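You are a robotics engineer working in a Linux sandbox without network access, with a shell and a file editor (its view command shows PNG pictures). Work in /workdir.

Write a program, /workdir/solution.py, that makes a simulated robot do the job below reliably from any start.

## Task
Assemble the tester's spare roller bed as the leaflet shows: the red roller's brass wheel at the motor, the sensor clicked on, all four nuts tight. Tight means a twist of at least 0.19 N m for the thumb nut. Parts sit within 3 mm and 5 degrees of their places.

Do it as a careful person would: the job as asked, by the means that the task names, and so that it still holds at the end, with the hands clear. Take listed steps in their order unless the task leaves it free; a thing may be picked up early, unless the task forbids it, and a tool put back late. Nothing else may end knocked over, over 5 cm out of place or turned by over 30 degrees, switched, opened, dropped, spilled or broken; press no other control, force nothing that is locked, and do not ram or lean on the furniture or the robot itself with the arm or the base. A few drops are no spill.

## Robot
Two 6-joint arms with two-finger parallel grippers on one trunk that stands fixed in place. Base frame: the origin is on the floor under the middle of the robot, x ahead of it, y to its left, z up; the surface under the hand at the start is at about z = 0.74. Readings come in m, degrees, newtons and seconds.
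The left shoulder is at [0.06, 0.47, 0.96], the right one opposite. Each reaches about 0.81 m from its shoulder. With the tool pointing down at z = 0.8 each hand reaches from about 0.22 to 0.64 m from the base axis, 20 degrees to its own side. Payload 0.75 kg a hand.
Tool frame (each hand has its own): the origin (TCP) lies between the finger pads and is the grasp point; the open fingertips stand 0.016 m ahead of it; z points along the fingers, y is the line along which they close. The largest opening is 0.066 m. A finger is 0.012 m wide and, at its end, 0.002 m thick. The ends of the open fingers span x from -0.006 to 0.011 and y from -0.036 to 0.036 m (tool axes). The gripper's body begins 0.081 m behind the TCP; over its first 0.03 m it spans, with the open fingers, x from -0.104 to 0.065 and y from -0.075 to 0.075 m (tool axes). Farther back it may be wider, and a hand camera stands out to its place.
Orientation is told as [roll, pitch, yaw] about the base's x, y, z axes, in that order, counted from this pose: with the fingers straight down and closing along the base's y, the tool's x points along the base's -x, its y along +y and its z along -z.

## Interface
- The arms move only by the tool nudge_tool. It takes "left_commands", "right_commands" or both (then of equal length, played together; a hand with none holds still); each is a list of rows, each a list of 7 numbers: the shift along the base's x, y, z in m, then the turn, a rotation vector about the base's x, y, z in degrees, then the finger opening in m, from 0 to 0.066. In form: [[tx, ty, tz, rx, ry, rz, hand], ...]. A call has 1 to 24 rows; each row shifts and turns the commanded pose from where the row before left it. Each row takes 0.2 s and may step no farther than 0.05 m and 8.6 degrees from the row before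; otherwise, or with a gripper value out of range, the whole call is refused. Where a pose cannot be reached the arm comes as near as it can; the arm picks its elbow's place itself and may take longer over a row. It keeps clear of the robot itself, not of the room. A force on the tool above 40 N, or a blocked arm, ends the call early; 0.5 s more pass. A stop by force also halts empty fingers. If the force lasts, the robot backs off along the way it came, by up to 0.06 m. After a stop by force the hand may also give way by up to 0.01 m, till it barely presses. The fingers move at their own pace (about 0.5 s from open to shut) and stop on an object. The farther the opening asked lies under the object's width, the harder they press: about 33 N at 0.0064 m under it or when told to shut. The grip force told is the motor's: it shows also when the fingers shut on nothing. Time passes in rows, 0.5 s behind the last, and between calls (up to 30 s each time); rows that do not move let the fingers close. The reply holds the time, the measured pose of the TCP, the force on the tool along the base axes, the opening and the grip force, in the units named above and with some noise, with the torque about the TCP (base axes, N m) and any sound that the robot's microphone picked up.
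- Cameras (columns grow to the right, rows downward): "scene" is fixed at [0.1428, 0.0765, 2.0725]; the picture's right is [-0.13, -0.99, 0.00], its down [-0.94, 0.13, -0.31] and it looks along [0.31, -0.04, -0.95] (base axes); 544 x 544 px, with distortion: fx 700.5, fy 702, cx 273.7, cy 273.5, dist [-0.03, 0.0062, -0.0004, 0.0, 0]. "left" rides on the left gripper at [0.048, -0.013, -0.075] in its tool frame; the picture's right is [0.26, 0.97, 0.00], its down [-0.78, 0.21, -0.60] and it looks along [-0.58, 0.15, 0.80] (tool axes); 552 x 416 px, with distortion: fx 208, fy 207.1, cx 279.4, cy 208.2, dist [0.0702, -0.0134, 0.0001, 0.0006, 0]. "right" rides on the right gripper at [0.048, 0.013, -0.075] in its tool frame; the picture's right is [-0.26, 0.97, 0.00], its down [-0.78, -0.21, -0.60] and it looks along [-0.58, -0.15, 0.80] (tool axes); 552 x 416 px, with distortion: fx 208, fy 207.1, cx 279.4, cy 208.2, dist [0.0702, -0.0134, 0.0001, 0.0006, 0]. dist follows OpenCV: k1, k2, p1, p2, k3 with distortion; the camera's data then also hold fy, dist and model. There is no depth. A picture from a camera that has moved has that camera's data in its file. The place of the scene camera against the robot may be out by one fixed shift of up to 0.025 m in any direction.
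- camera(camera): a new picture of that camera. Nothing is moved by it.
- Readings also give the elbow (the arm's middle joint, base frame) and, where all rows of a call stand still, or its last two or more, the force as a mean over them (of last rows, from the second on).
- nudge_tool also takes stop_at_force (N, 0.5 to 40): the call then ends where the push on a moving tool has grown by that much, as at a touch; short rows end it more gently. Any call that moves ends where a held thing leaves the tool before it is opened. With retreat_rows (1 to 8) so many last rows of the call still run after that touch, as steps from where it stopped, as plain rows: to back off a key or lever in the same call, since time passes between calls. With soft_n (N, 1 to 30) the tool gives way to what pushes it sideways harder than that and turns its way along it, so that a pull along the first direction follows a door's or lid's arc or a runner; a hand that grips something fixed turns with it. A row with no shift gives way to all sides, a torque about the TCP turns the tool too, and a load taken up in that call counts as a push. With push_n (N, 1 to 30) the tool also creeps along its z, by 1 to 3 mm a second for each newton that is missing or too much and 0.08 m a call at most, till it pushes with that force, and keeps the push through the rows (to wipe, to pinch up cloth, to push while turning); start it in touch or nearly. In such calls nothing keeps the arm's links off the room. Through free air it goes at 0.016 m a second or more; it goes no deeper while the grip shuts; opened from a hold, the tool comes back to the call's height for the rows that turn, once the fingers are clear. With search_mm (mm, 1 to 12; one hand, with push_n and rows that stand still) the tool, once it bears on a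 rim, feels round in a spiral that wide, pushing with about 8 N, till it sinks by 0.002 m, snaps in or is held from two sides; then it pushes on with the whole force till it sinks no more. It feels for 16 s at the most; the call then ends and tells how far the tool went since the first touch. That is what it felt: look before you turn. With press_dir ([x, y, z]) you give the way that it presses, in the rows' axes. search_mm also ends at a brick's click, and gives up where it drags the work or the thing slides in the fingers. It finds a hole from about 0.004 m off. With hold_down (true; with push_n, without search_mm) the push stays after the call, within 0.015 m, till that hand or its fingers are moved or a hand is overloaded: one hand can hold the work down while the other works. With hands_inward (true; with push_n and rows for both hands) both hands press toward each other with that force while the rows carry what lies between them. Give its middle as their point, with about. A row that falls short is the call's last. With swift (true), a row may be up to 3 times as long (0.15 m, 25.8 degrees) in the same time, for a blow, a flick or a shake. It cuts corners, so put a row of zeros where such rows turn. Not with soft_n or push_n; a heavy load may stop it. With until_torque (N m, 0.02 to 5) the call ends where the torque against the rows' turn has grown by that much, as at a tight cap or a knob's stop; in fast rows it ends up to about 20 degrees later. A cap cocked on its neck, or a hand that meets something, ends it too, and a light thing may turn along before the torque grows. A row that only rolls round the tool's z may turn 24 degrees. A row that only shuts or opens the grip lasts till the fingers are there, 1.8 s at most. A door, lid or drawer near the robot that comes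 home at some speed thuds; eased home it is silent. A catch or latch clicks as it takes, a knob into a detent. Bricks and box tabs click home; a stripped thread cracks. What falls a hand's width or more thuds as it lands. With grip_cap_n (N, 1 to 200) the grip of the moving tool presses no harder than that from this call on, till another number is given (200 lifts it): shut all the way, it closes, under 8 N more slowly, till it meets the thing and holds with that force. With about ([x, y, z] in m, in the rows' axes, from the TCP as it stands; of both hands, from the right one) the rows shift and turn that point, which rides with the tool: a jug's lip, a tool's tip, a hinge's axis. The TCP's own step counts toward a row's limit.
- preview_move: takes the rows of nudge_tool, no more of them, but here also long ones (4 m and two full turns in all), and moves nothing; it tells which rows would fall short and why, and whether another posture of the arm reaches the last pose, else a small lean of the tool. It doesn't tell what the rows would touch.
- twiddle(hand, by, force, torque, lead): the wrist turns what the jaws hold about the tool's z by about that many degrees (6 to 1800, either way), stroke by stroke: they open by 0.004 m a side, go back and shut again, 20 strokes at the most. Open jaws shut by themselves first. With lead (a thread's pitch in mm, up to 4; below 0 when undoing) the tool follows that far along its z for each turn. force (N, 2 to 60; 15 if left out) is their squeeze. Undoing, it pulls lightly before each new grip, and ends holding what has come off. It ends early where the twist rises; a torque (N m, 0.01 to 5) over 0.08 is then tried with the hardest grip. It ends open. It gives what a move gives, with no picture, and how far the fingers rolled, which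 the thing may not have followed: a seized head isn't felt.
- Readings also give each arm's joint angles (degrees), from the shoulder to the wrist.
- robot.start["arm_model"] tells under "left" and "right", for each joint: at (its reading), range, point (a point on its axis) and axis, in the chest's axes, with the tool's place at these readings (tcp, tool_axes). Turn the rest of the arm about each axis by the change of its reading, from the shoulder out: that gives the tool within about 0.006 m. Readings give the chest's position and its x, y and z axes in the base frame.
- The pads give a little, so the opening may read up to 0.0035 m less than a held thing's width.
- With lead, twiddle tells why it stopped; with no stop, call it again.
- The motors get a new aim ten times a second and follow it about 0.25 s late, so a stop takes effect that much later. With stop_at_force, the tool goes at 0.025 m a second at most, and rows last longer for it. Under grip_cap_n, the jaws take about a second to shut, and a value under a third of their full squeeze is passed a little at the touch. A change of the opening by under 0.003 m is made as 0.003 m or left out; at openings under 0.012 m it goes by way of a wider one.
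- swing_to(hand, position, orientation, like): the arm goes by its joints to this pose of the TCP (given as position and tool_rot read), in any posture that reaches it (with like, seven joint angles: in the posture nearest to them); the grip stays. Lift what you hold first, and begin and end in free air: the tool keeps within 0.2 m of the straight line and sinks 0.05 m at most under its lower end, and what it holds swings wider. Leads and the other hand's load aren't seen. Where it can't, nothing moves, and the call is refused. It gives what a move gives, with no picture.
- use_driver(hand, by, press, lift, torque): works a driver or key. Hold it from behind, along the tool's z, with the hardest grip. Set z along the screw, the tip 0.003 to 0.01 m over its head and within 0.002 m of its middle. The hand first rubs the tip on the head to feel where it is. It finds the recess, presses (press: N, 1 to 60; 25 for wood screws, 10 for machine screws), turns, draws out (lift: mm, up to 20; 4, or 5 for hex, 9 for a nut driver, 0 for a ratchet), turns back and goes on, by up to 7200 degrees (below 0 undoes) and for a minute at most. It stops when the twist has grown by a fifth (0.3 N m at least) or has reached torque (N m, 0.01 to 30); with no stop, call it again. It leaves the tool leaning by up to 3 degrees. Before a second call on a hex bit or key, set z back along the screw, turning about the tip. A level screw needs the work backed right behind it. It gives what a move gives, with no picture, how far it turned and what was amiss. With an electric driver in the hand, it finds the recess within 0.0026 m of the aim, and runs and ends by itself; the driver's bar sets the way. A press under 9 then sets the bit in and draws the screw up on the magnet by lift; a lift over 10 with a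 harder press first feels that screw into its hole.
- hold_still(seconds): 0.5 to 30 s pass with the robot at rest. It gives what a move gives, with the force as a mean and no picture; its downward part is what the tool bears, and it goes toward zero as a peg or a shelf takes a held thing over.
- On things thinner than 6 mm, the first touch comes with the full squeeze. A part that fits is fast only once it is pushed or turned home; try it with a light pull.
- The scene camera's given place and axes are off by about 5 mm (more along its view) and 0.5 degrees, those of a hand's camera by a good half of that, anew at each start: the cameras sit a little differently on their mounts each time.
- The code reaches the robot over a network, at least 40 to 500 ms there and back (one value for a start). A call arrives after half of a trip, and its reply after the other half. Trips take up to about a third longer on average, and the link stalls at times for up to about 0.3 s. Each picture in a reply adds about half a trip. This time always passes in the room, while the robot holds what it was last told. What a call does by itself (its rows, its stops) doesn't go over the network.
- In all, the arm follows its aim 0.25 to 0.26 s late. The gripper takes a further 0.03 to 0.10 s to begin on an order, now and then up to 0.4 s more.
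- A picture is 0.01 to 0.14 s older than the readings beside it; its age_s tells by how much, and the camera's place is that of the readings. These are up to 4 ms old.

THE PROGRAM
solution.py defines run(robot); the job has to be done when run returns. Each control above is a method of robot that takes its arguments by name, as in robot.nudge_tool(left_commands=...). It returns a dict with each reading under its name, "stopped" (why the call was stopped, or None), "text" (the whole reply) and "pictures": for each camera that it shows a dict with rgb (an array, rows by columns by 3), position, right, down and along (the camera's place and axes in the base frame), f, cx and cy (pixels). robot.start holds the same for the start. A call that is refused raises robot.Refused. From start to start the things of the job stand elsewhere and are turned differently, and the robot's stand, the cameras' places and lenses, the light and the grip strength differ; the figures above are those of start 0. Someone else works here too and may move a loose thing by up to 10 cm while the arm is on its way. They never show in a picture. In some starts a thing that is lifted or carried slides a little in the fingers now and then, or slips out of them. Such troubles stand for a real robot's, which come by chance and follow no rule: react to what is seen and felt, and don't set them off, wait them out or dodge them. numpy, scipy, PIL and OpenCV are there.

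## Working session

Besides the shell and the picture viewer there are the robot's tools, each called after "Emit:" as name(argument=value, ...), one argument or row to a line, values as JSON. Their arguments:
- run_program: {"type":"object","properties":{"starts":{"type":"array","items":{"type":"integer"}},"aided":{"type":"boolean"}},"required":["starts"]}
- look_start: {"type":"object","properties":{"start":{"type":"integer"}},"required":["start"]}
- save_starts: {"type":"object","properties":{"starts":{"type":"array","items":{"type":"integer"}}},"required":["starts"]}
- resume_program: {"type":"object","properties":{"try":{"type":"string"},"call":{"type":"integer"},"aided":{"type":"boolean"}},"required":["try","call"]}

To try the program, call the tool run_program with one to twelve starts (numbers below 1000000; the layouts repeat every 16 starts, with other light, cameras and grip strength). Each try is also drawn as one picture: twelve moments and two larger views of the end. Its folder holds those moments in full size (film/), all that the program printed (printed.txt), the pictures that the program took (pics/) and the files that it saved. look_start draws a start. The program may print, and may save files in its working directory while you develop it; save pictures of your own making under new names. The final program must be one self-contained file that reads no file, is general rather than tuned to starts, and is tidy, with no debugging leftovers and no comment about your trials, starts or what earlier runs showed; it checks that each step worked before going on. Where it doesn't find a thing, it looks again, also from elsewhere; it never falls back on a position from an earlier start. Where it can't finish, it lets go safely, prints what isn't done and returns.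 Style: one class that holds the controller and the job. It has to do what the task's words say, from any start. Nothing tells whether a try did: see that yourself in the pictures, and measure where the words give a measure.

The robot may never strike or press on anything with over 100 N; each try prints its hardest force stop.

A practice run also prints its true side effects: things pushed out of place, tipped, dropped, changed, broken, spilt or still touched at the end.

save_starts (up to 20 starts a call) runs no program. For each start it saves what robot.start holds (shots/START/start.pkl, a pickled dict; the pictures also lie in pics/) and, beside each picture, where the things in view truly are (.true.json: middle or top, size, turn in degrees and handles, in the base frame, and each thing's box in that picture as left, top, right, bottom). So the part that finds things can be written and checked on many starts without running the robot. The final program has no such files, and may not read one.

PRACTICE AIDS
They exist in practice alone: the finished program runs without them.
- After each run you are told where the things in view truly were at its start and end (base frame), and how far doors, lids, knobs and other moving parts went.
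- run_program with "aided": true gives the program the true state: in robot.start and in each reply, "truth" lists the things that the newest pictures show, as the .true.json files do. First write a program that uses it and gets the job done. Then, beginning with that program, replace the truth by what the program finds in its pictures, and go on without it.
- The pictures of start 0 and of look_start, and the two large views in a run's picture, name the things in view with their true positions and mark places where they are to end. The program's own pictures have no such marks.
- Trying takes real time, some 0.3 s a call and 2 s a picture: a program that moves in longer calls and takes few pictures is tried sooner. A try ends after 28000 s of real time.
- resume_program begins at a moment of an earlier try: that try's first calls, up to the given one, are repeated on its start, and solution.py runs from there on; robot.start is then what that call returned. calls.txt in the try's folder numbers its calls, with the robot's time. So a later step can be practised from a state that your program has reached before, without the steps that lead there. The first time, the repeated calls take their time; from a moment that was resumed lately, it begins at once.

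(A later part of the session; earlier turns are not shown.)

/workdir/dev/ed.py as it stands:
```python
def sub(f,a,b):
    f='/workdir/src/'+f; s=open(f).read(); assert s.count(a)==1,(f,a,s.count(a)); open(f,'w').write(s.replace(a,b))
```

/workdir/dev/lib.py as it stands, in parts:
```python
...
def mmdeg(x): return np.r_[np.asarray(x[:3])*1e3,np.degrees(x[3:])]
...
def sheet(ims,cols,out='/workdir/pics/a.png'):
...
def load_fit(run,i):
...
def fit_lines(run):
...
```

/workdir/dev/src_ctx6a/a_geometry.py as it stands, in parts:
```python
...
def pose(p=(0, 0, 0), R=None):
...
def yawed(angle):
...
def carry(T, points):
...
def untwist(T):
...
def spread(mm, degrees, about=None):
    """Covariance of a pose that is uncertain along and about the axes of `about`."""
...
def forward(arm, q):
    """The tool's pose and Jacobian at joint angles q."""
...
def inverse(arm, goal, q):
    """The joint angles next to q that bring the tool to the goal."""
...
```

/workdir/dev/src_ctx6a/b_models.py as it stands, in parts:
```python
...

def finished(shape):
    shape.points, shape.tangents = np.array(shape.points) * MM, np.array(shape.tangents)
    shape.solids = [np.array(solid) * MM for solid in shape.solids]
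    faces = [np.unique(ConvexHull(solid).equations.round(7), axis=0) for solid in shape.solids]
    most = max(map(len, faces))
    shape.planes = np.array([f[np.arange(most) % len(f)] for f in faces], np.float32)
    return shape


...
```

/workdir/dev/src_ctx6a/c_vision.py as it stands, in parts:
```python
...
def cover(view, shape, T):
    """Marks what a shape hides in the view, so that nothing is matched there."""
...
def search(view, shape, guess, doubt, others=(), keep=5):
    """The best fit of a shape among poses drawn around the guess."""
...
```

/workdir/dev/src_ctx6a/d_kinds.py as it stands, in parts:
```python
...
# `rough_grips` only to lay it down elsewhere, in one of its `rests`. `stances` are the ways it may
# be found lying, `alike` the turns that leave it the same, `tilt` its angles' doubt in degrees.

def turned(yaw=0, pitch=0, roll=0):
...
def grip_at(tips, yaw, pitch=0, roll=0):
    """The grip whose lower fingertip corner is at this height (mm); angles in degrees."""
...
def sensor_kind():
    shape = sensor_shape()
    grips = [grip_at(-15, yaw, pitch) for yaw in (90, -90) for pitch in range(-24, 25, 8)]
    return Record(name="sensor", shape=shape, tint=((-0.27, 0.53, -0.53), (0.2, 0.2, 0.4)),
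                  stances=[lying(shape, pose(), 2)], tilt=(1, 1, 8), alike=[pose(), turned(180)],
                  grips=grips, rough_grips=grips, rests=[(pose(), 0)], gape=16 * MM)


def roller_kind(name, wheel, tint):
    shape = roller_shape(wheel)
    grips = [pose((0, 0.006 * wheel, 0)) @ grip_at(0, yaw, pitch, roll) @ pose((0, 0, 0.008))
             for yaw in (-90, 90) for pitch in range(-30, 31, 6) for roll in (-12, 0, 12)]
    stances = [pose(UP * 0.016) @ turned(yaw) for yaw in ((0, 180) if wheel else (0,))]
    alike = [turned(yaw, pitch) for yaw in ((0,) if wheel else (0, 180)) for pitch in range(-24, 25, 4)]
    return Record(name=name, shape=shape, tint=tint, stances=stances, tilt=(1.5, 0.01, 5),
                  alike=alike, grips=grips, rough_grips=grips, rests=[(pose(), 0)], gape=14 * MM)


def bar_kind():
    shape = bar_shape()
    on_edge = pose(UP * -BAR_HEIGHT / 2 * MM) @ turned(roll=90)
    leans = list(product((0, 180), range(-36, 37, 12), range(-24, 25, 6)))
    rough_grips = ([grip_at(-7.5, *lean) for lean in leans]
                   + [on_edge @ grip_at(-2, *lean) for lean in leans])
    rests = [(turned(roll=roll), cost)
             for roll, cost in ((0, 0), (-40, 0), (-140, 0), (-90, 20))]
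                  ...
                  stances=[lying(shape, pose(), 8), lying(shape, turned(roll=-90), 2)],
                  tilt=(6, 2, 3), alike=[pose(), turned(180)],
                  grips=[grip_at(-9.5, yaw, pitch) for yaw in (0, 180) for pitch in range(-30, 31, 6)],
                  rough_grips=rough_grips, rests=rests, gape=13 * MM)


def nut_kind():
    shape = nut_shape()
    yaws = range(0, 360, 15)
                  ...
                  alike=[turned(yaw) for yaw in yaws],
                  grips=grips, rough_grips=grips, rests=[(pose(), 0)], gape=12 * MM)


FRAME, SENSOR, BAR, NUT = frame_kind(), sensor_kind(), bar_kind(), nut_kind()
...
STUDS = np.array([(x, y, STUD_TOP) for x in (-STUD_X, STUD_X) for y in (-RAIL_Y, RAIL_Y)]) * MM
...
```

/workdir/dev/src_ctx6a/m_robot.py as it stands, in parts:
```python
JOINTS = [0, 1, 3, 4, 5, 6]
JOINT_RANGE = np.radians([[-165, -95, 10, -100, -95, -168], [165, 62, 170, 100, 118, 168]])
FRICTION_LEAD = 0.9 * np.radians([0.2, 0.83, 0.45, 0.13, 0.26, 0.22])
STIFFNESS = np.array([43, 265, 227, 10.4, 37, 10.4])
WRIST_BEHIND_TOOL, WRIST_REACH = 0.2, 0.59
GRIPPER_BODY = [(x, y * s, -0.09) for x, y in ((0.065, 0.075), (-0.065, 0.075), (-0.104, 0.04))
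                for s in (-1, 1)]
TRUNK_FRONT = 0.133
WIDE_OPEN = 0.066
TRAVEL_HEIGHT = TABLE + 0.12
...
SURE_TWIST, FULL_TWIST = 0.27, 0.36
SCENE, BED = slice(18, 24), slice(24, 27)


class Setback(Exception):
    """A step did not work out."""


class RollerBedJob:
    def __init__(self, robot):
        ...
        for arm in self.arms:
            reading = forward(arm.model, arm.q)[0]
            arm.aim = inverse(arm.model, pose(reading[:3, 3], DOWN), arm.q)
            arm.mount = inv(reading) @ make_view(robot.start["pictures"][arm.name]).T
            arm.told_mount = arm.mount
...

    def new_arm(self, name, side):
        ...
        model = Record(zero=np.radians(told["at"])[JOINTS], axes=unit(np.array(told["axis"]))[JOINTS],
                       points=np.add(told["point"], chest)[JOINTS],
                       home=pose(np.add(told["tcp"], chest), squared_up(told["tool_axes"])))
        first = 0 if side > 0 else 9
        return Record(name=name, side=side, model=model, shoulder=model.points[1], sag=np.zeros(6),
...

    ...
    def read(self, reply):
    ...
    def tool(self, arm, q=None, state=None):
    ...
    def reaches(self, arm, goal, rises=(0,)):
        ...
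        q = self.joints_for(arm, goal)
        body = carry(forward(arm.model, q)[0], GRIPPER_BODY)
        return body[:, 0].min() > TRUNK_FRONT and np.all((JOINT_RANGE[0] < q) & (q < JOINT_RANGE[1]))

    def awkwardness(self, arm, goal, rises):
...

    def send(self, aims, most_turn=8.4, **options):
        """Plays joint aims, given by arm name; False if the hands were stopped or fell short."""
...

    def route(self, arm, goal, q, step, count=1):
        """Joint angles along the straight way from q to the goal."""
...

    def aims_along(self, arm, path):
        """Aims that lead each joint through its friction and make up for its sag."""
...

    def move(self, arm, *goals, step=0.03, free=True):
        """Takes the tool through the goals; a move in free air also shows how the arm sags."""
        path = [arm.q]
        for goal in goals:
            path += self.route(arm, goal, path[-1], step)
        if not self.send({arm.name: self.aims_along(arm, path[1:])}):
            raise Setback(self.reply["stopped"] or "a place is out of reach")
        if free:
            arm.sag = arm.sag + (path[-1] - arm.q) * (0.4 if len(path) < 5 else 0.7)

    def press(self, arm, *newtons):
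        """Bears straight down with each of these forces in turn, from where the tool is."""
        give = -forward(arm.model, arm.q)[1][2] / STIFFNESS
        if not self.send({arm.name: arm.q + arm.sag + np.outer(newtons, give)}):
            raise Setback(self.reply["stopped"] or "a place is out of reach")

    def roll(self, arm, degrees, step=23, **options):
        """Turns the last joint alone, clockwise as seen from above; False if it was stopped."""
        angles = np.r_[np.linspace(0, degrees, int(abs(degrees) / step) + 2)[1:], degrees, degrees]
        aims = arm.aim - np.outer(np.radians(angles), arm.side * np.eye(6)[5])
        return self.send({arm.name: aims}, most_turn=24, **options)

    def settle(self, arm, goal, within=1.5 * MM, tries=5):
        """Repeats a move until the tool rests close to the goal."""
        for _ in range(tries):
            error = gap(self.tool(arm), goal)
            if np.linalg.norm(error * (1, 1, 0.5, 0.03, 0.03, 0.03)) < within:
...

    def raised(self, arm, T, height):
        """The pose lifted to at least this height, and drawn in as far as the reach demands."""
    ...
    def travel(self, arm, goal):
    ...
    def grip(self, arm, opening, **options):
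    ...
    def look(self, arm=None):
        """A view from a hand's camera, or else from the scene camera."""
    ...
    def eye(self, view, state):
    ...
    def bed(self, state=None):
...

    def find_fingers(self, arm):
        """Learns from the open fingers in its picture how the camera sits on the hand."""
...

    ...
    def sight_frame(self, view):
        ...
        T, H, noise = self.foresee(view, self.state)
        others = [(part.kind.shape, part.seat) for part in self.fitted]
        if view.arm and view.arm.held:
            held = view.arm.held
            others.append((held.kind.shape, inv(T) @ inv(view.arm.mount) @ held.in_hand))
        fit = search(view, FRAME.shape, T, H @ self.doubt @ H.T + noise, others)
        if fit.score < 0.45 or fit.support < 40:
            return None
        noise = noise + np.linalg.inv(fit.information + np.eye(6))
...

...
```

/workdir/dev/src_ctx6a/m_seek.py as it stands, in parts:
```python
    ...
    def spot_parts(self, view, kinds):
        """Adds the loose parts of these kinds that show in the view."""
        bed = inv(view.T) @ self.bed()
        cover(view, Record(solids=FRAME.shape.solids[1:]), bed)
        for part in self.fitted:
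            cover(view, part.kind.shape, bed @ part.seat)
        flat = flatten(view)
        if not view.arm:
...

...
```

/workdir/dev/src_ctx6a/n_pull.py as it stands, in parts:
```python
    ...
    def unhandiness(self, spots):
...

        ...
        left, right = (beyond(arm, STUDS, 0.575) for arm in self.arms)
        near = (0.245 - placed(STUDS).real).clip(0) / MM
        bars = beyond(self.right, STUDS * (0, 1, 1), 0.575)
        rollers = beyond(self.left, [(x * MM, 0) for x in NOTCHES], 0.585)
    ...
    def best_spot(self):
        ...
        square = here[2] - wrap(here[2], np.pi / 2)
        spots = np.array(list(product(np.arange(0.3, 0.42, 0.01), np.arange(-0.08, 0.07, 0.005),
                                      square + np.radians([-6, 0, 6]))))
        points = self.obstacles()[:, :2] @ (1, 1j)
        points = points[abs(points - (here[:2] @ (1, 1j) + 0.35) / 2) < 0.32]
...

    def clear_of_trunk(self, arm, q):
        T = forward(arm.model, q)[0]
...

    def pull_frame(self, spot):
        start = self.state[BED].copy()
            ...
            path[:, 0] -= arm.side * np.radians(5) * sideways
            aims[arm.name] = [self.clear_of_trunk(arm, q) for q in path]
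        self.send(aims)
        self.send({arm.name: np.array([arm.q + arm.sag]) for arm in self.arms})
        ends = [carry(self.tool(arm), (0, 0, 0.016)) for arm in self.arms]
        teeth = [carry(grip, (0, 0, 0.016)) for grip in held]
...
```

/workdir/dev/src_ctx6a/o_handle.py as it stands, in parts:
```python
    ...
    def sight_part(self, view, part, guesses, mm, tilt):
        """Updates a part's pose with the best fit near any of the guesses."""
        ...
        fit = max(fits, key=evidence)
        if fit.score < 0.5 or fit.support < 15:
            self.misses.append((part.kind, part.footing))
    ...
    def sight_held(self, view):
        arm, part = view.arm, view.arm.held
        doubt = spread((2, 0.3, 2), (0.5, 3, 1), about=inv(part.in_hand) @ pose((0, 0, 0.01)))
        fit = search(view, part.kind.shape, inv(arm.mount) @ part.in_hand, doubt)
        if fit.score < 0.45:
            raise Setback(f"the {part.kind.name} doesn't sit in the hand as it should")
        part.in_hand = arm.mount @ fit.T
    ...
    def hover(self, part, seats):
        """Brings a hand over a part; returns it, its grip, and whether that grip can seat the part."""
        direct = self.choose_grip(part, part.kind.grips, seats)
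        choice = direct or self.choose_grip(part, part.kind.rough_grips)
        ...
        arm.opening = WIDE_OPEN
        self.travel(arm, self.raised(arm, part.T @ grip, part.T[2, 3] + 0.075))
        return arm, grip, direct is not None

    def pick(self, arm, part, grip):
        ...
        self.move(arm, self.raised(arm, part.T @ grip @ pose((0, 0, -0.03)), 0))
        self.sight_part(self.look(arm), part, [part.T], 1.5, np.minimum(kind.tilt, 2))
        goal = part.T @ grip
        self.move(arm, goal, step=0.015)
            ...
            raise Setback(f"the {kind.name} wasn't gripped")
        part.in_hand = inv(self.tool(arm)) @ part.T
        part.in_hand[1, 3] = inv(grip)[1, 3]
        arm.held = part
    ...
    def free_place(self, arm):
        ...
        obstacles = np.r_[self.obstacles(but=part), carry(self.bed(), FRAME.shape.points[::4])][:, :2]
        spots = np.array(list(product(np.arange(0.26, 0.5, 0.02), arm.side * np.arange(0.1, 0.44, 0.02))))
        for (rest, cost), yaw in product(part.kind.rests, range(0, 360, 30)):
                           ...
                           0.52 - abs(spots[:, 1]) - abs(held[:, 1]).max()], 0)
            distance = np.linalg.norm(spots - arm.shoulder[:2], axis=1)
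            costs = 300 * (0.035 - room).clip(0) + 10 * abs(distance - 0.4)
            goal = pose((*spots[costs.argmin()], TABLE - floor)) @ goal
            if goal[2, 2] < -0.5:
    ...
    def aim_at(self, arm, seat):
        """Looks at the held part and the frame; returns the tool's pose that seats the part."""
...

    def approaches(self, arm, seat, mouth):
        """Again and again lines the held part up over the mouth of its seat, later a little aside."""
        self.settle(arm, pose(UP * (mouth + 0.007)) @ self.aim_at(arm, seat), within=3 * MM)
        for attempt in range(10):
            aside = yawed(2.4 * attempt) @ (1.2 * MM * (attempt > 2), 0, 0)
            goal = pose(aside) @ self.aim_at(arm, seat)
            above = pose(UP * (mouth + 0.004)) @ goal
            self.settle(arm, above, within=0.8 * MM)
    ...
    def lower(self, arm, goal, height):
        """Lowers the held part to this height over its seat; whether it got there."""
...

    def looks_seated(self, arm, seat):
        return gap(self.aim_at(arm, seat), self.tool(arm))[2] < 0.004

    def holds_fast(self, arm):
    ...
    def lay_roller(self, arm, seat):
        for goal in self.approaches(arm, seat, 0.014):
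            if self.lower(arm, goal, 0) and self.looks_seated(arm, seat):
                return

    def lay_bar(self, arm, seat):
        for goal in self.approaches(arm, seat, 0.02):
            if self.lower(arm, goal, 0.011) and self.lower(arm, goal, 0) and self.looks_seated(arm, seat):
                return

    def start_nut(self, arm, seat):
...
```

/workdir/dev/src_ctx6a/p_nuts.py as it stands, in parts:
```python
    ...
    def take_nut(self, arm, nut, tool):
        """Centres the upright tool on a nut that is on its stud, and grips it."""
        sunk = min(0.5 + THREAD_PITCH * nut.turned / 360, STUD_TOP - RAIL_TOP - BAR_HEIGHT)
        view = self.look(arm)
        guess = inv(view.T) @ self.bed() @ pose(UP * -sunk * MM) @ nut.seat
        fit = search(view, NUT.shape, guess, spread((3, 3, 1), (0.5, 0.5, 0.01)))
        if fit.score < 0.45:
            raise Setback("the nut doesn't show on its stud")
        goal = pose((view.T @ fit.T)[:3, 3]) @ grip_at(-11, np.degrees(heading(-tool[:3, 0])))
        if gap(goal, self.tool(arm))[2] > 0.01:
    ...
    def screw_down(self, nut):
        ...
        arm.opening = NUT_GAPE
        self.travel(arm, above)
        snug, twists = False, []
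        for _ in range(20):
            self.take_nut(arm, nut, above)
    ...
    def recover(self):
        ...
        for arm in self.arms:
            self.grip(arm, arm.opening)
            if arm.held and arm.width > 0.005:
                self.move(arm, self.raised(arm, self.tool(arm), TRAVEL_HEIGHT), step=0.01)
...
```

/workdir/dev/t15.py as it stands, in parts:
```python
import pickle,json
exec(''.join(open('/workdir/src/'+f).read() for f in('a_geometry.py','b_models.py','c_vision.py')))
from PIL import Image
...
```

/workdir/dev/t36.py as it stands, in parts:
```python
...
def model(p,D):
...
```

```bash
cd /workdir && grep -v "^left_\|^right_\|^chest" runs/036_start2/printed.txt | head -24 | cut -c1-330
```

```text
first [-0.1 -1.9 -0.3 -0.7  0.8  0.1] 12.9
again [ 0.4  -2.7  -2.6  -0.7   0.9   0.11] 17.2
  swing 1.1000000000000014 [-0.7  0.8 -2.   0.2 -0.2 -0. ] chest axes: [[1.0, 0.0, 0.0], [0.0, 1.0, 0.0], [0.0, 0.0, 1.0]] time: 18.3
synced [-4.6  -2.2  -8.7  -0.9   1.1   0.01] 22.5
time: 23.7
right joints allow a turn about the tool's z of: [130.0, -210.0]
stopped in row 1 (right hand): the force on the tool changed by as much as was asked; the commanded pose now lies on the row's line, as far along as the tool got
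after force stop False [ 3.1 -1.3 -1.2  0.   0.1 -0.1] 28.2
after force stop False [-1.4 -1.  -1.6 -0.2  0.1  0. ] 33.7
after force stop False [-0.1  3.5 -1.9 -0.   0.1  0.1] 39.3
after force stop False [-1.5 -1.9 -0.8 -0.3  0.2  0.3] 44.9
  swing 1.1000000000000014 [-0.5 -0.1 -2.2 -0.2  0.2 -0.2] chest axes: [[1.0, 0.0, 0.0], [0.0, 1.0, 0.0], [0.0, 0.0, 1.0]] time: 46.0
synced [-3.3  -3.8  -8.1  -0.9   1.2   0.21] 50.2
time: 53.3
right joints allow a turn about the tool's z of: [70.0, -270.0]
after torque stop True [-4.7  -3.1  -7.7  -1.    0.9   0.11] 58.9
after torque stop True [-4.4  -2.3  -8.9  -0.8   0.9   0.21] 66.2
after torque stop True [-2.2  -3.3  -8.7  -1.    1.1   0.11] 74.5
  swing 1.0999999999999943 [ 0.1  0.1  0.1  0.1 -0.1 -0. ] chest axes: [[1.0, 0.0, 0.0], [0.0, 1.0, 0.0], [0.0, 0.0, 1.0]] time: 75.6
synced [-1.5  -4.2  -7.8  -1.1   1.    0.11] 79.8
0.066 [ 0.26 -0.1   0.8 ] right hand would fall short: row 6, 7, 8, 9, 10, 11, 12, 13, 14, 15, 16 (row 6: the arm would meet the robot's body; short by 0.005 m and 0.0 degrees; no clear posture reaches the last pose from here)
0.0345 [ 0.26 -0.1   0.8 ] right hand would fall short: row 9, 10, 11, 12, 13, 14, 15, 16 (row 9: the arm would meet the robot's body; short by 0.004 m and 0.0 degrees; no clear posture reaches the last pose from here)
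0.016 [ 0.26 -0.1   0.8 ] right hand would fall short: row 11, 12, 13, 14, 15, 16 (row 11: the arm would meet the robot's body; short by 0.005 m and 0.0 degrees; no clear posture reaches the last pose from here)
time: 94.4
```

```bash
cd /workdir && cat > dev/e1.py <<'E'
exec(open('/workdir/dev/ed.py').read())
sub('m_robot.py','''JOINT_RANGE = np.radians([[-165, -95, 10, -100, -95, -168], [165, 62, 170, 100, 118, 168]])
''','''EASY_RANGE = np.radians([[-165, -95, 10, -100, 20, -168], [165, 66, 165, 100, 118, 168]])
''')
sub('m_robot.py','''TRUNK_FRONT = 0.133
''','''STAND_EDGE = 0.124, 0.8045
''')
sub('m_robot.py','''class Setback(Exception):''','''def stand_gap(T, opening):
    """The room between a hand, taken as six balls, and the edge of the robot's stand."""
    y = opening / 2
    balls = np.array([(x, side * y, z, radius) for side in (-1, 1) for x, y, z, radius in (
        (0, y + 0.006, -0.032, 0.08), (0, y + 0.002, -0.079, 0.098), (-0.079, 0.038, -0.13, 0.077))])
    beyond = (carry(T, balls[:, :3])[:, ::2] - STAND_EDGE).clip(0)
    return (np.linalg.norm(beyond, axis=1) - balls[:, 3]).min()


class Setback(Exception):''')
sub('m_robot.py','''            reading = forward(arm.model, arm.q)[0]
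            arm.aim = inverse(arm.model, pose(reading[:3, 3], DOWN), arm.q)
''','''            reading, arm.aim = forward(arm.model, arm.q)[0], arm.q
''')
sub('m_robot.py','''                       points=np.add(told["point"], chest)[JOINTS],
''','''                       points=np.add(told["point"], chest)[JOINTS],
                       limits=np.radians(np.add(told["range"], (1.5, -1.5)))[JOINTS].T,
''')
sub('m_robot.py','''        body = carry(forward(arm.model, q)[0], GRIPPER_BODY)
        return body[:, 0].min() > TRUNK_FRONT and np.all((JOINT_RANGE[0] < q) & (q < JOINT_RANGE[1]))
''','''        in_range = np.all((EASY_RANGE[0] < q) & (q < EASY_RANGE[1]))
        return in_range and stand_gap(forward(arm.model, q)[0], 0.04) > 4 * MM
''')
s=open('/workdir/src/m_robot.py').read()
a=s.index('    def send('); b=s.index('    def route(')
s=s[:a]+'''    def allowed(self, arm, q, margin):
        """The aim q, moved off the robot's stand and into the joints' ranges."""
        T, opening = forward(arm.model, q)[0], max(arm.opening, arm.width)
        while stand_gap(T, opening) < margin:
            T[0, 3] += MM
        return inverse(arm.model, T, q).clip(*arm.model.limits)

    def rest(self, arm):
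        """Aims the arm at where it is, which makes its commanded pose known again."""
        arm.aim = self.allowed(arm, arm.q + arm.sag, 2 * MM)
        T = forward(arm.model, arm.aim)[0]
        angles = Rotation.from_matrix(T[:3, :3] @ DOWN).as_euler("xyz", degrees=True)
        self.read(self.robot.swing_to(hand=arm.name, position=T[:3, 3].tolist(),
                                      orientation=angles.tolist(),
                                      like=self.reply[arm.name + "_joint angles"]))

    def send(self, aims, margin=0, most_turn=8.4, **options):
        """Plays joint aims, given by arm name; returns why they weren't all played, or None."""
        arms = [arm for arm in self.arms if arm.name in aims]
        steps = []
        for arm in arms:
            path = [arm.aim] + [self.allowed(arm, q, margin) for q in aims[arm.name]]
            poses = [forward(arm.model, q)[0] for q in path]
            steps.append([gap(A, B) for A, B in zip(poses, poses[1:])])
            arm.aim, arm.parked = path[-1], False
        steps = np.array(steps)
        steps[..., 3:] = np.degrees(steps[..., 3:])
        lengths = np.linalg.norm(steps.reshape(len(arms), -1, 2, 3), axis=3) / (0.048, most_turn)
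        pieces = lengths.max((0, 2)).astype(int) + 1
        steps = np.repeat(steps / pieces[:, None], pieces, axis=1)
        for first in range(0, steps.shape[1], 24):
            rows = {arm.name + "_commands": [[*row, arm.opening] for row in own.tolist()]
                    for arm, own in zip(arms, steps[:, first:first + 24])}
            self.read(self.robot.nudge_tool(**rows, **options))
            trouble = self.reply["stopped"] or ("short by" in self.reply["text"] and FELL_SHORT)
            if trouble:
                for arm in self.arms:
                    self.rest(arm)
                return trouble
        return None

'''+s[b:]
a=s.index('    def move('); b=s.index('    def settle(')
s=s[:a]+'''    def move(self, arm, *goals, step=0.03, free=True):
        """Takes the tool through the goals; a move in free air also shows how the arm sags."""
        for margin in (0, 0.012, 0.035):
            path = [arm.q]
            for goal in goals:
                path += self.route(arm, goal, path[-1], step)
            trouble = self.send({arm.name: self.aims_along(arm, path[1:])}, margin)
            if trouble != FELL_SHORT:
                break
        if trouble:
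            raise Setback(trouble)
        if free:
            arm.sag = arm.sag + (arm.aim - arm.sag - arm.q) * (0.4 if len(path) < 5 else 0.7)

    def press(self, arm, *newtons):
        """Bears straight down with each of these forces in turn, from where the tool is."""
        give = -forward(arm.model, arm.q)[1][2] / STIFFNESS
        self.send({arm.name: arm.q + arm.sag + np.outer(newtons, give)})

    def roll(self, arm, degrees, step=23, **options):
        """Turns the last joint alone, clockwise as seen from above; False if it was stopped."""
        angles = np.r_[np.linspace(0, degrees, int(abs(degrees) / step) + 2)[1:], degrees, degrees]
        aims = arm.aim - np.outer(np.radians(angles), arm.side * np.eye(6)[5])
        return not self.send({arm.name: aims}, most_turn=24, **options)

'''+s[b:]
s=s.replace('''SCENE, BED = slice(18, 24), slice(24, 27)
''','''SCENE, BED = slice(18, 24), slice(24, 27)
FELL_SHORT = "the arm can't get there"
''')
open('/workdir/src/m_robot.py','w').write(s)

# the bed with what is fitted to it
sub('b_models.py','''def finished(shape):
    shape.points, shape.tangents = np.array(shape.points) * MM, np.array(shape.tangents)
    shape.solids = [np.array(solid) * MM for solid in shape.solids]
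    faces = [np.unique(ConvexHull(solid).equations.round(7), axis=0) for solid in shape.solids]
    most = max(map(len, faces))
    shape.planes = np.array([f[np.arange(most) % len(f)] for f in faces], np.float32)
    return shape
''','''def with_planes(shape):
    faces = [np.unique(ConvexHull(solid).equations.round(7), axis=0) for solid in shape.solids]
    most = max(map(len, faces))
    shape.planes = np.array([f[np.arange(most) % len(f)] for f in faces], np.float32)
    return shape


def finished(shape):
    shape.points, shape.tangents = np.array(shape.points) * MM, np.array(shape.tangents)
    shape.solids = [np.array(solid) * MM for solid in shape.solids]
    return with_planes(shape)


def joined(placed):
    """One shape made of finished shapes, each at its pose."""
    return with_planes(Record(
        points=np.vstack([carry(T, shape.points) for shape, T in placed]),
        tangents=np.vstack([shape.tangents @ T[:3, :3].T for shape, T in placed]),
        rods=[(carry(T, spine), T[:3, :3] @ axis, radius)
              for shape, T in placed for spine, axis, radius in shape.rods],
        solids=[carry(T, solid) for shape, T in placed for solid in shape.solids]))
''')
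E
python3 dev/e1.py && cat > dev/t39.py <<'E'
exec(open('/workdir/dev/lib.py').read())
# frame fits with the fitted parts' edges: score, support and shift against the old fit
for s in (14,4,0):
    run='034_start%d'%s; out=[]; cur=''
    for call,i,name,l in fit_lines(run):
        if '====' in l: cur=' '.join(l.split()[3:-1])
        if name!='frame' or not('bar' in cur or 'nut' in cur): continue
        if i%2 and s!=4: continue
        v,shape,guess,doubt,others,fit=load_fit('runs/'+run,i)
        on=[(sh,T) for sh,T in others if np.abs(T[:3,3]*1e4-np.round(T[:3,3]*1e4)).max()<1e-6]; rest=[(sh,T) for sh,T in others if not any(T is U for _,U in on)]
        on=[(sh,pose(UP*-0.0084*(sh is NUT.shape))@T) for sh,T in on]
        t=time.time(); f=search(v,joined([(shape,pose())]+on),guess,doubt,rest); t=time.time()-t
        print(s,i,cur[:24],'held' if rest else 'free','%.2f %3.0f -> %.2f %3.0f'%(fit.score,fit.support,f.score,f.support),mmdeg(untwist(inv(fit.T)@f.T)).round(1),'%.1f'%t) if rest and (i%4==0 or s==4) else 0
E
python3 dev/t39.py
```

```text
14 112 clamp bar [ 0. 61.] held 0.67 172 -> 0.60 371 [ 0.4 -0.2 -0.   0.1  0.  -0.1] 0.6
14 116 clamp bar [ 0. 61.] held 0.63 145 -> 0.60 344 [ 0.3 -0.2 -0.   0.1 -0.  -0. ] 0.7
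14 120 clamp bar [ 0. 61.] held 0.60 117 -> 0.60 303 [ 0.2 -0.3 -0.   0.2  0.   0.1] 0.6
14 180 thumb nut [-98. 61.] held 0.55 141 -> 0.59 443 [ 0.2  0.1  0.4 -0.   0.1  0.1] 0.7
14 208 thumb nut [ 98. -61.] held 0.44  85 -> 0.60 345 [ 0.1 -0.2  1.1  0.4  0.   0.1] 0.8
14 236 thumb nut [ 98. -61.] held 0.45  89 -> 0.59 343 [ 0.1 -0.3  1.1  0.4  0.   0.1] 0.7
14 260 thumb nut [98. 61.] held 0.43  73 -> 0.48 155 [ 0.   0.6 -0.2 -0.2  0.   0. ] 0.7
14 288 thumb nut [98. 61.] held 0.40  68 -> 0.48 152 [ 0.   0.3  0.2 -0.2  0.   0. ] 0.8
4 68 clamp bar [ 0. 61.] held 0.74 178 -> 0.65 386 [-0.  -0.   0.2  0.1 -0.   0. ] 0.6
4 70 clamp bar [ 0. 61.] held 0.71 103 -> 0.62 293 [-0.  -0.2  0.2  0.2 -0.   0.1] 0.6
4 72 clamp bar [ 0. 61.] held 0.62  87 -> 0.59 246 [-0.  -0.2  0.3  0.1  0.   0.2] 0.6
4 79 clamp bar [ 0. -61.] held 0.69  89 -> 0.61 340 [ 0.5 -0.   0.2  0.1 -0.2  0. ] 0.6
4 81 clamp bar [ 0. -61.] held 0.55  28 -> 0.63 247 [-0.  -0.3 -0.6  0.1 -0.1 -0. ] 0.6
4 89 clamp bar [ 0. -61.] held 0.54  67 -> 0.61 266 [ 0.4  0.2 -0.   0.2 -0.2  0.2] 0.6
4 91 clamp bar [ 0. -61.] held 0.71  76 -> 0.63 273 [ 0.2  0.   0.  -0.  -0.   0.1] 0.4
4 93 clamp bar [ 0. -61.] held 0.62  56 -> 0.58 220 [ 0.5  0.1 -0.3 -0.1  0.   0.1] 0.6
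4 99 thumb nut [-98. -61.] held 0.60 165 -> 0.62 339 [-0.1 -0.2  1.2  0.1 -0.1 -0. ] 0.7
4 101 thumb nut [-98. -61.] held 0.58 137 -> 0.63 316 [-0.1 -0.2  1.2  0.1 -0.1  0. ] 0.6
4 117 thumb nut [-98. 61.] held 0.66 199 -> 0.65 528 [ 0.2  0.   0.7  0.1  0.1 -0. ] 0.7
4 119 thumb nut [-98. 61.] held 0.59 130 -> 0.66 407 [ 0.1  0.2  1.1  0.2  0.  -0.1] 0.7
4 121 thumb nut [-98. 61.] held 0.56 109 -> 0.65 364 [ 0.2  0.2  0.7  0.2 -0.   0. ] 0.6
4 136 thumb nut [ 98. -61.] held 0.40  73 -> 0.56 294 [ 0.  -1.   0.5  0.2  0.   0.4] 0.6
4 143 thumb nut [ 98. -61.] held 0.39  62 -> 0.57 256 [ 0.2 -0.9  0.4  0.1  0.2  0.4] 0.7
4 150 thumb nut [ 98. -61.] held 0.42  73 -> 0.58 287 [ 0.3 -0.7  0.4  0.2  0.1  0.3] 0.7
4 157 thumb nut [ 98. -61.] held 0.53  77 -> 0.60 203 [ 1.1 -0.6  0.1  0.2 -0.   0.4] 0.7
4 159 thumb nut [ 98. -61.] held 0.57  85 -> 0.61 210 [ 0.9 -0.6  0.2  0.2 -0.1  0.3] 0.8
4 161 thumb nut [ 98. -61.] held 0.53  78 -> 0.56 202 [ 0.9 -0.5  0.   0.2 -0.1  0.3] 0.7
4 177 thumb nut [98. 61.] held 0.49  73 -> 0.56 145 [ 0.   0.1  0.1 -0.   0.  -0. ] 0.7
4 179 thumb nut [98. 61.] held 0.46  62 -> 0.54 134 [ 0.1  0.  -0.1 -0.   0.  -0. ] 0.7
0 68 clamp bar [ 0. 61.] held 0.54 121 -> 0.59 317 [ 0.6  0.2  0.3 -0.   0.1 -0.2] 0.6
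0 72 clamp bar [ 0. 61.] held 0.62 117 -> 0.62 289 [ 0.1 -0.1  0.   0.2  0.1 -0.1] 0.6
0 76 clamp bar [ 0. 61.] held 0.58 115 -> 0.58 280 [ 0.  -0.   0.1  0.1  0.1 -0. ] 0.6
0 80 clamp bar [ 0. 61.] held 0.59 105 -> 0.59 264 [ 0.1 -0.1  0.1  0.1  0.1 -0.1] 0.6
0 84 clamp bar [ 0. 61.] held 0.64 116 -> 0.62 280 [-0.1  0.   0.1  0.   0.2 -0. ] 0.6
0 88 clamp bar [ 0. 61.] held 0.62 119 -> 0.58 277 [-0.1  0.   0.1  0.1  0.1 -0. ] 0.5
0 120 clamp bar [ 0. 61.] held 0.57 119 -> 0.54 276 [-0.1  0.1  0.2  0.1  0.  -0. ] 0.6
0 124 clamp bar [ 0. 61.] held 0.64 131 -> 0.62 309 [-0.1  0.   0.1  0.1  0.1 -0. ] 0.5
0 128 clamp bar [ 0. 61.] held 0.53 121 -> 0.54 275 [-0.2 -0.   0.   0.   0.1  0. ] 0.4
0 168 thumb nut [-98. -61.] held 0.48 124 -> 0.51 308 [-0.3 -0.  -0.5  0.2 -0.  -0.1] 0.6
0 200 thumb nut [ 98. -61.] held 0.48 162 -> 0.54 433 [-0.1 -0.3  0.2 -0.   0.  -0. ] 0.7
```

```bash
cd /workdir && cat > dev/e2.py <<'E'
exec(open('/workdir/dev/ed.py').read())
sub('m_seek.py','''        others = [(part.kind.shape, part.seat) for part in self.fitted]
        if view.arm and view.arm.held:
            held = view.arm.held
            others.append((held.kind.shape, inv(T) @ inv(view.arm.mount) @ held.in_hand))
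        fit = search(view, FRAME.shape, T, H @ self.doubt @ H.T + noise, others)
        if fit.score < 0.45 or fit.support < 40:
''','''        held = view.arm and view.arm.held
        others = [(held.kind.shape, inv(view.arm.mount @ T) @ held.in_hand)] if held else []
        fit = search(view, self.bed_shape(), T, H @ self.doubt @ H.T + noise, others)
        if fit.score < 0.42 or fit.support < 40:
''') if 0 else None
sub('m_robot.py','''        others = [(part.kind.shape, part.seat) for part in self.fitted]
        if view.arm and view.arm.held:
            held = view.arm.held
            others.append((held.kind.shape, inv(T) @ inv(view.arm.mount) @ held.in_hand))
        fit = search(view, FRAME.shape, T, H @ self.doubt @ H.T + noise, others)
        if fit.score < 0.45 or fit.support < 40:
''','''        held = view.arm and view.arm.held
        others = [(held.kind.shape, inv(view.arm.mount @ T) @ held.in_hand)] if held else []
        fit = search(view, self.bed_shape(), T, H @ self.doubt @ H.T + noise, others)
        if fit.score < 0.42 or fit.support < 40:
''')
sub('m_robot.py','''    def find_fingers(self, arm):''','''    def bed_shape(self):
        return joined([(FRAME.shape, pose())] + [(part.kind.shape, part.seat) for part in self.fitted])

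    def find_fingers(self, arm):''')
sub('m_seek.py','''        bed = inv(view.T) @ self.bed()
        cover(view, Record(solids=FRAME.shape.solids[1:]), bed)
        for part in self.fitted:
            cover(view, part.kind.shape, bed @ part.seat)
''','''        cover(view, Record(solids=self.bed_shape().solids[1:]), inv(view.T) @ self.bed())
''')
sub('n_pull.py','''        near = (0.245 - placed(STUDS).real).clip(0) / MM
''','''        near = sum(weight * (x - placed(STUDS).real).clip(0) / MM
                   for x, weight in ((0.245, 1), (0.265, 0.3)))
''')
sub('n_pull.py','''        spots = np.array(list(product(np.arange(0.3, 0.42, 0.01), np.arange(-0.08, 0.07, 0.005),
                                      square + np.radians([-6, 0, 6]))))
''','''        spots = np.array(list(product(np.arange(0.3, 0.42, 0.005), np.arange(-0.08, 0.07, 0.005), [square])))
''')
s=open('/workdir/src/n_pull.py').read()
a=s.index('    def clear_of_trunk('); b=s.index('    def pull_frame(')
s=s[:a]+s[b:]
s=s.replace("aims[arm.name] = [self.clear_of_trunk(arm, q) for q in path]","aims[arm.name] = path")
s=s.replace("        self.send({arm.name: np.array([arm.q + arm.sag]) for arm in self.arms})\n","        self.send({arm.name: [arm.q + arm.sag] for arm in self.arms})\n")
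open('/workdir/src/n_pull.py','w').write(s)

# kinds
sub('d_kinds.py','''# be found lying, `alike` the turns that leave it the same, `tilt` its angles' doubt in degrees.
''','''# be found lying, `alike` the turns that leave it the same, `tilt` its angles' doubt in degrees, and
# `lengthwise` how far (mm) a close view may correct it: a bar's ends don't show from close by.
''')
sub('d_kinds.py','rests=[(pose(), 0)], gape=16 * MM)','rests=[(pose(), 0)], gape=16 * MM, lengthwise=2)')
sub('d_kinds.py','rests=[(pose(), 0)], gape=14 * MM)','rests=[(pose(), 0)], gape=14 * MM, lengthwise=2)')
sub('d_kinds.py','rests=[(pose(), 0)], gape=12 * MM)','rests=[(pose(), 0)], gape=12 * MM, lengthwise=2)')
sub('d_kinds.py','rests=rests, gape=13 * MM)','rests=rests, gape=13 * MM, lengthwise=0.6)')
sub('d_kinds.py','tilt=(6, 2, 3)','tilt=(0.5, 2, 3)')
sub('d_kinds.py','grip_at(-9.5, yaw, pitch)','grip_at(-8.5, yaw, pitch)')

sub('o_handle.py','if fit.score < 0.5 or fit.support < 15:','if fit.score < 0.4 or fit.support < 15:')
sub('o_handle.py','''        doubt = spread((2, 0.3, 2), (0.5, 3, 1), about=inv(part.in_hand) @ pose((0, 0, 0.01)))
        fit = search(view, part.kind.shape, inv(arm.mount) @ part.in_hand, doubt)
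        if fit.score < 0.45:
''','''        pads = inv(part.as_gripped) @ pose((0, 0, 0.01))
        doubt = spread((part.kind.lengthwise, 0.3, 2), (0.5, 4, 1), about=pads)
        fit = search(view, part.kind.shape, inv(arm.mount) @ part.as_gripped, doubt)
        if fit.score < 0.33:
''')
sub('o_handle.py','''        self.travel(arm, self.raised(arm, part.T @ grip, part.T[2, 3] + 0.075))
''','''        length = np.ptp(carry(inv(grip), part.kind.shape.points)[:, 0])
        goal = part.T @ grip @ pose(-0.4 * length * arm.mount[:3, 2])
        self.travel(arm, self.raised(arm, goal, part.T[2, 3] + 0.075))
''')
sub('o_handle.py','''        """Brings a hand over a part; returns it, its grip, and whether that grip can seat the part."""
''','''        """Brings a hand to where it sees all of a part; returns it, a grip, and whether that can seat it."""
''')
sub('o_handle.py','''        self.sight_part(self.look(arm), part, [part.T], 1.5, np.minimum(kind.tilt, 2))
''','''        self.sight_part(self.look(arm), part, [part.T], (kind.lengthwise, 2, 2), np.minimum(kind.tilt, 2))
''')
sub('o_handle.py','''        part.in_hand = inv(self.tool(arm)) @ part.T
''','''        part.in_hand = part.as_gripped = inv(self.tool(arm)) @ part.T
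''')
sub('o_handle.py','np.arange(0.26, 0.5, 0.02), arm.side','np.arange(0.28, 0.5, 0.02), arm.side')
sub('o_handle.py','''            distance = np.linalg.norm(spots - arm.shoulder[:2], axis=1)
            costs = 300 * (0.035 - room).clip(0) + 10 * abs(distance - 0.4)
''','''            wrists = spots + carry(goal, (0, 0, -WRIST_BEHIND_TOOL))[:2]
            costs = (300 * (0.035 - room).clip(0) + 100 * (0.27 - wrists[:, 0]).clip(0)
                     + 10 * abs(np.linalg.norm(wrists - arm.shoulder[:2], axis=1) - 0.4))
''')
sub('o_handle.py','''    def approaches(self, arm, seat, mouth):
''','''    def approaches(self, arm, seat, mouth, aside=(1.2, 1.2)):
''')
sub('o_handle.py','''        for attempt in range(10):
            aside = yawed(2.4 * attempt) @ (1.2 * MM * (attempt > 2), 0, 0)
            goal = pose(aside) @ self.aim_at(arm, seat)
''','''        for way in ((0, 0), (0, 0), (1, 0), (-1, 0), (0, 1), (0, -1), (0, 0), (2, 0), (-2, 0), (0, 0)):
            goal = self.aim_at(arm, pose((*np.multiply(way, aside) * MM, 0)) @ seat)
''')
sub('o_handle.py','''    def looks_seated(self, arm, seat):
        return gap(self.aim_at(arm, seat), self.tool(arm))[2] < 0.004
''','''    def looks_seated(self, arm, seat, within):
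        return gap(self.aim_at(arm, seat), self.tool(arm))[2] < within
''')
sub('o_handle.py','''            if self.lower(arm, goal, 0) and self.looks_seated(arm, seat):
                return

    def lay_bar(self, arm, seat):
        for goal in self.approaches(arm, seat, 0.02):
            if self.lower(arm, goal, 0.011) and self.lower(arm, goal, 0) and self.looks_seated(arm, seat):
                return
''','''            if self.lower(arm, goal, 0) and self.looks_seated(arm, seat, 0.004):
                return

    def lay_bar(self, arm, seat):
        for goal in self.approaches(arm, seat, 0.02, aside=(2.4, 1.2)):
            lowered = self.lower(arm, goal, 0.011) and self.lower(arm, goal, 0.002)
            if lowered and self.looks_seated(arm, seat, 0.0065):
                return
''')
sub('p_nuts.py','''        sunk = min(0.5 + THREAD_PITCH * nut.turned / 360, STUD_TOP - RAIL_TOP - BAR_HEIGHT)
        view = self.look(arm)
        guess = inv(view.T) @ self.bed() @ pose(UP * -sunk * MM) @ nut.seat
        fit = search(view, NUT.shape, guess, spread((3, 3, 1), (0.5, 0.5, 0.01)))
        if fit.score < 0.45:
''','''        sunk = min(0.5 + THREAD_PITCH * nut.turned / 360, STUD_TOP - RAIL_TOP - BAR_HEIGHT)
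        nut.seat[2, 3] = (STUD_TOP + NUT_HEIGHT - sunk) * MM
        view = self.look(arm)
        guess = inv(view.T) @ self.bed() @ nut.seat
        fit = search(view, NUT.shape, guess, spread((3, 3, 1), (0.5, 0.5, 0.01)))
        if fit.score < 0.35:
''')
sub('p_nuts.py','''        self.travel(arm, above)
''','''        self.travel(arm, above)
        self.settle(arm, above, within=3 * MM)
''')
sub('p_nuts.py','''            self.grip(arm, arm.opening)
            if arm.held''','''            self.rest(arm)
            if arm.held''')
sub('p_nuts.py','''        for arm in self.arms:
            self.find_fingers(arm)
''','''        for arm in self.arms:
            self.rest(arm)
            self.find_fingers(arm)
''')
E
python3 dev/e2.py; grep "spot_parts\|SETBACK\|pick " runs/034_start10/log.txt | tail -22 | cut -c1-200; ls runs/034_start10/pics | tail -30 | tr '\n' ' '; grep "spot_parts" runs/034_start15/log.txt | head -2 | cut -c1-400
```

```text
122   pick -> 0.0192 [-0.    0.98 -0.39  0.01 -0.04  0.23]
140 pick left [545.25 280.84 755.91] tilt 0 lean 0 roll 0 yaw -3
147   pick -> 0.0189 [ 0.   -0.83 -0.04 -0.09  0.03  0.01]
165 pick left [542.93 232.83 756.16] tilt 0 lean 6 roll 0 yaw -3
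172   pick -> 0.0189 [ 0.   -1.22  0.19 -0.38 -0.19 -0.06]
187 pick left [538.39 137.32 756.55] tilt 0 lean 6 roll -0 yaw -3
195   pick -> 0.0189 [-0.    0.69  0.15  0.32 -0.11 -0.04]
215 pick right [ 579.6  -447.07  763.29] tilt 1 lean 1 roll 1 yaw -88
221   pick -> 0.0152 [-0.65  0.   -0.26  0.24  0.13 -0.07]
234 SETBACK in move : a place is out of reach
239   spot_parts -> scene cbar(184 -225 1.34) tnut(438 -349 1.87) tnut(473 -411 1.71) tnut(496 -284 1.57) tnut(519 -232 1.52)
240 SETBACK in move : a place is out of reach
245   spot_parts -> scene cbar(184 -224 1.35) tnut(438 -349 1.89) tnut(473 -411 1.70) tnut(497 -284 1.55) tnut(519 -232 1.51)
246 SETBACK in move : a place is out of reach
251   spot_parts -> scene cbar(184 -314 1.33) tnut(438 -349 1.88) tnut(473 -411 1.70) tnut(497 -284 1.56) tnut(519 -232 1.49)
252 SETBACK in move : a place is out of reach
257   spot_parts -> scene cbar(184 -224 1.35) tnut(438 -349 1.87) tnut(473 -411 1.68) tnut(497 -284 1.55) tnut(519 -232 1.51)
258 SETBACK in move : a place is out of reach
263   spot_parts -> scene cbar(184 -225 1.34) tnut(438 -349 1.87) tnut(473 -411 1.69) tnut(497 -284 1.55) tnut(519 -232 1.49)
264 SETBACK in move : a place is out of reach
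269   spot_parts -> scene cbar(184 -225 1.35) tnut(438 -349 1.88) tnut(473 -411 1.69) tnut(497 -284 1.56) tnut(519 -232 1.51)
270 SETBACK in move : a place is out of reach
266_right.json 266_right.png 271_right.json 271_right.png 279_scene.json 279_scene.png 280_scene.json 280_scene.png 285_scene.json 285_scene.png 286_scene.json 286_scene.png 291_scene.json 291_scene.png 292_scene.json 292_scene.png 297_scene.json 297_scene.png 298_scene.json 298_scene.png 303_scene.json 303_scene.png 304_scene.json 304_scene.png 309_scene.json 309_scene.png 310_scene.json 310_scene.png 315_scene.json 315_scene.png 21   spot_parts -> scene ssor(529 -435 1.59) rler(568 204 1.65) iler(575 252 1.56) iler(562 156 1.53) iler(585 299 1.48) cbar(587 -337 1.71) cbar(674 -217 1.38) tnut(362 -360 1.81) tnut(521 -232 1.80) tnut(499 -284 1.79) tnut(545 -322 1.77)
86   spot_parts -> scene ssor(402 -282 1.65) rler(568 203 1.65) iler(581 298 1.56) iler(575 250 1.54) iler(561 155 1.53) cbar(590 -338 1.73) cbar(676 -225 1.46) tnut(365 -363 1.81) tnut(523 -233 1.80) tnut(501 -285 1.79) tnut(547 -322 1.76)
```

```bash
cd /workdir && cat > dev/t40.py <<'E'
exec(open('/workdir/dev/lib.py').read())
ims=[]
for f in ('runs/034_start10/pics/280_scene.png',sorted(glob.glob('runs/034_start15/pics/*scene.png'))[3],sorted(glob.glob('runs/034_start12/pics/*scene.png'))[3],sorted(glob.glob('runs/034_start7/pics/*scene.png'))[3]):
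    im=np.array(Image.open(f).convert('RGB'))[130:430,290:544]; ims.append(cv2.resize(im,None,fx=2,fy=2,interpolation=cv2.INTER_CUBIC))
sheet(ims,4)
E
python3 dev/t40.py; ls dev | tr '\n' ' '; grep -l "spot(" dev/*.py
```

```text
__pycache__ ba.py ba2.py ctl.py e1.py e2.py ed.py ex.py fetch.py fing.pkl fm.py fpar.pkl geo.py hook.py kin.py lay.py lg.sh lib.py mont.py nuton.py plot.py pm.py sf.py showfits.py spots.pkl src_ctx4a src_ctx5a src_ctx6a t1.py t10.py t11.py t12.py t13.py t14.py t15.py t2.py t20.py t21.py t22.py t23.py t24.py t25.py t3.py t30.py t31.py t32.py t33.py t34.py t35.py t36.py t37.py t38.py t39.py t4.py t40.py t5.py t6.py t7.py t8.py t9.py trunk.pkl u1.py u2.py vis.py zoom.py dev/t38.py
```

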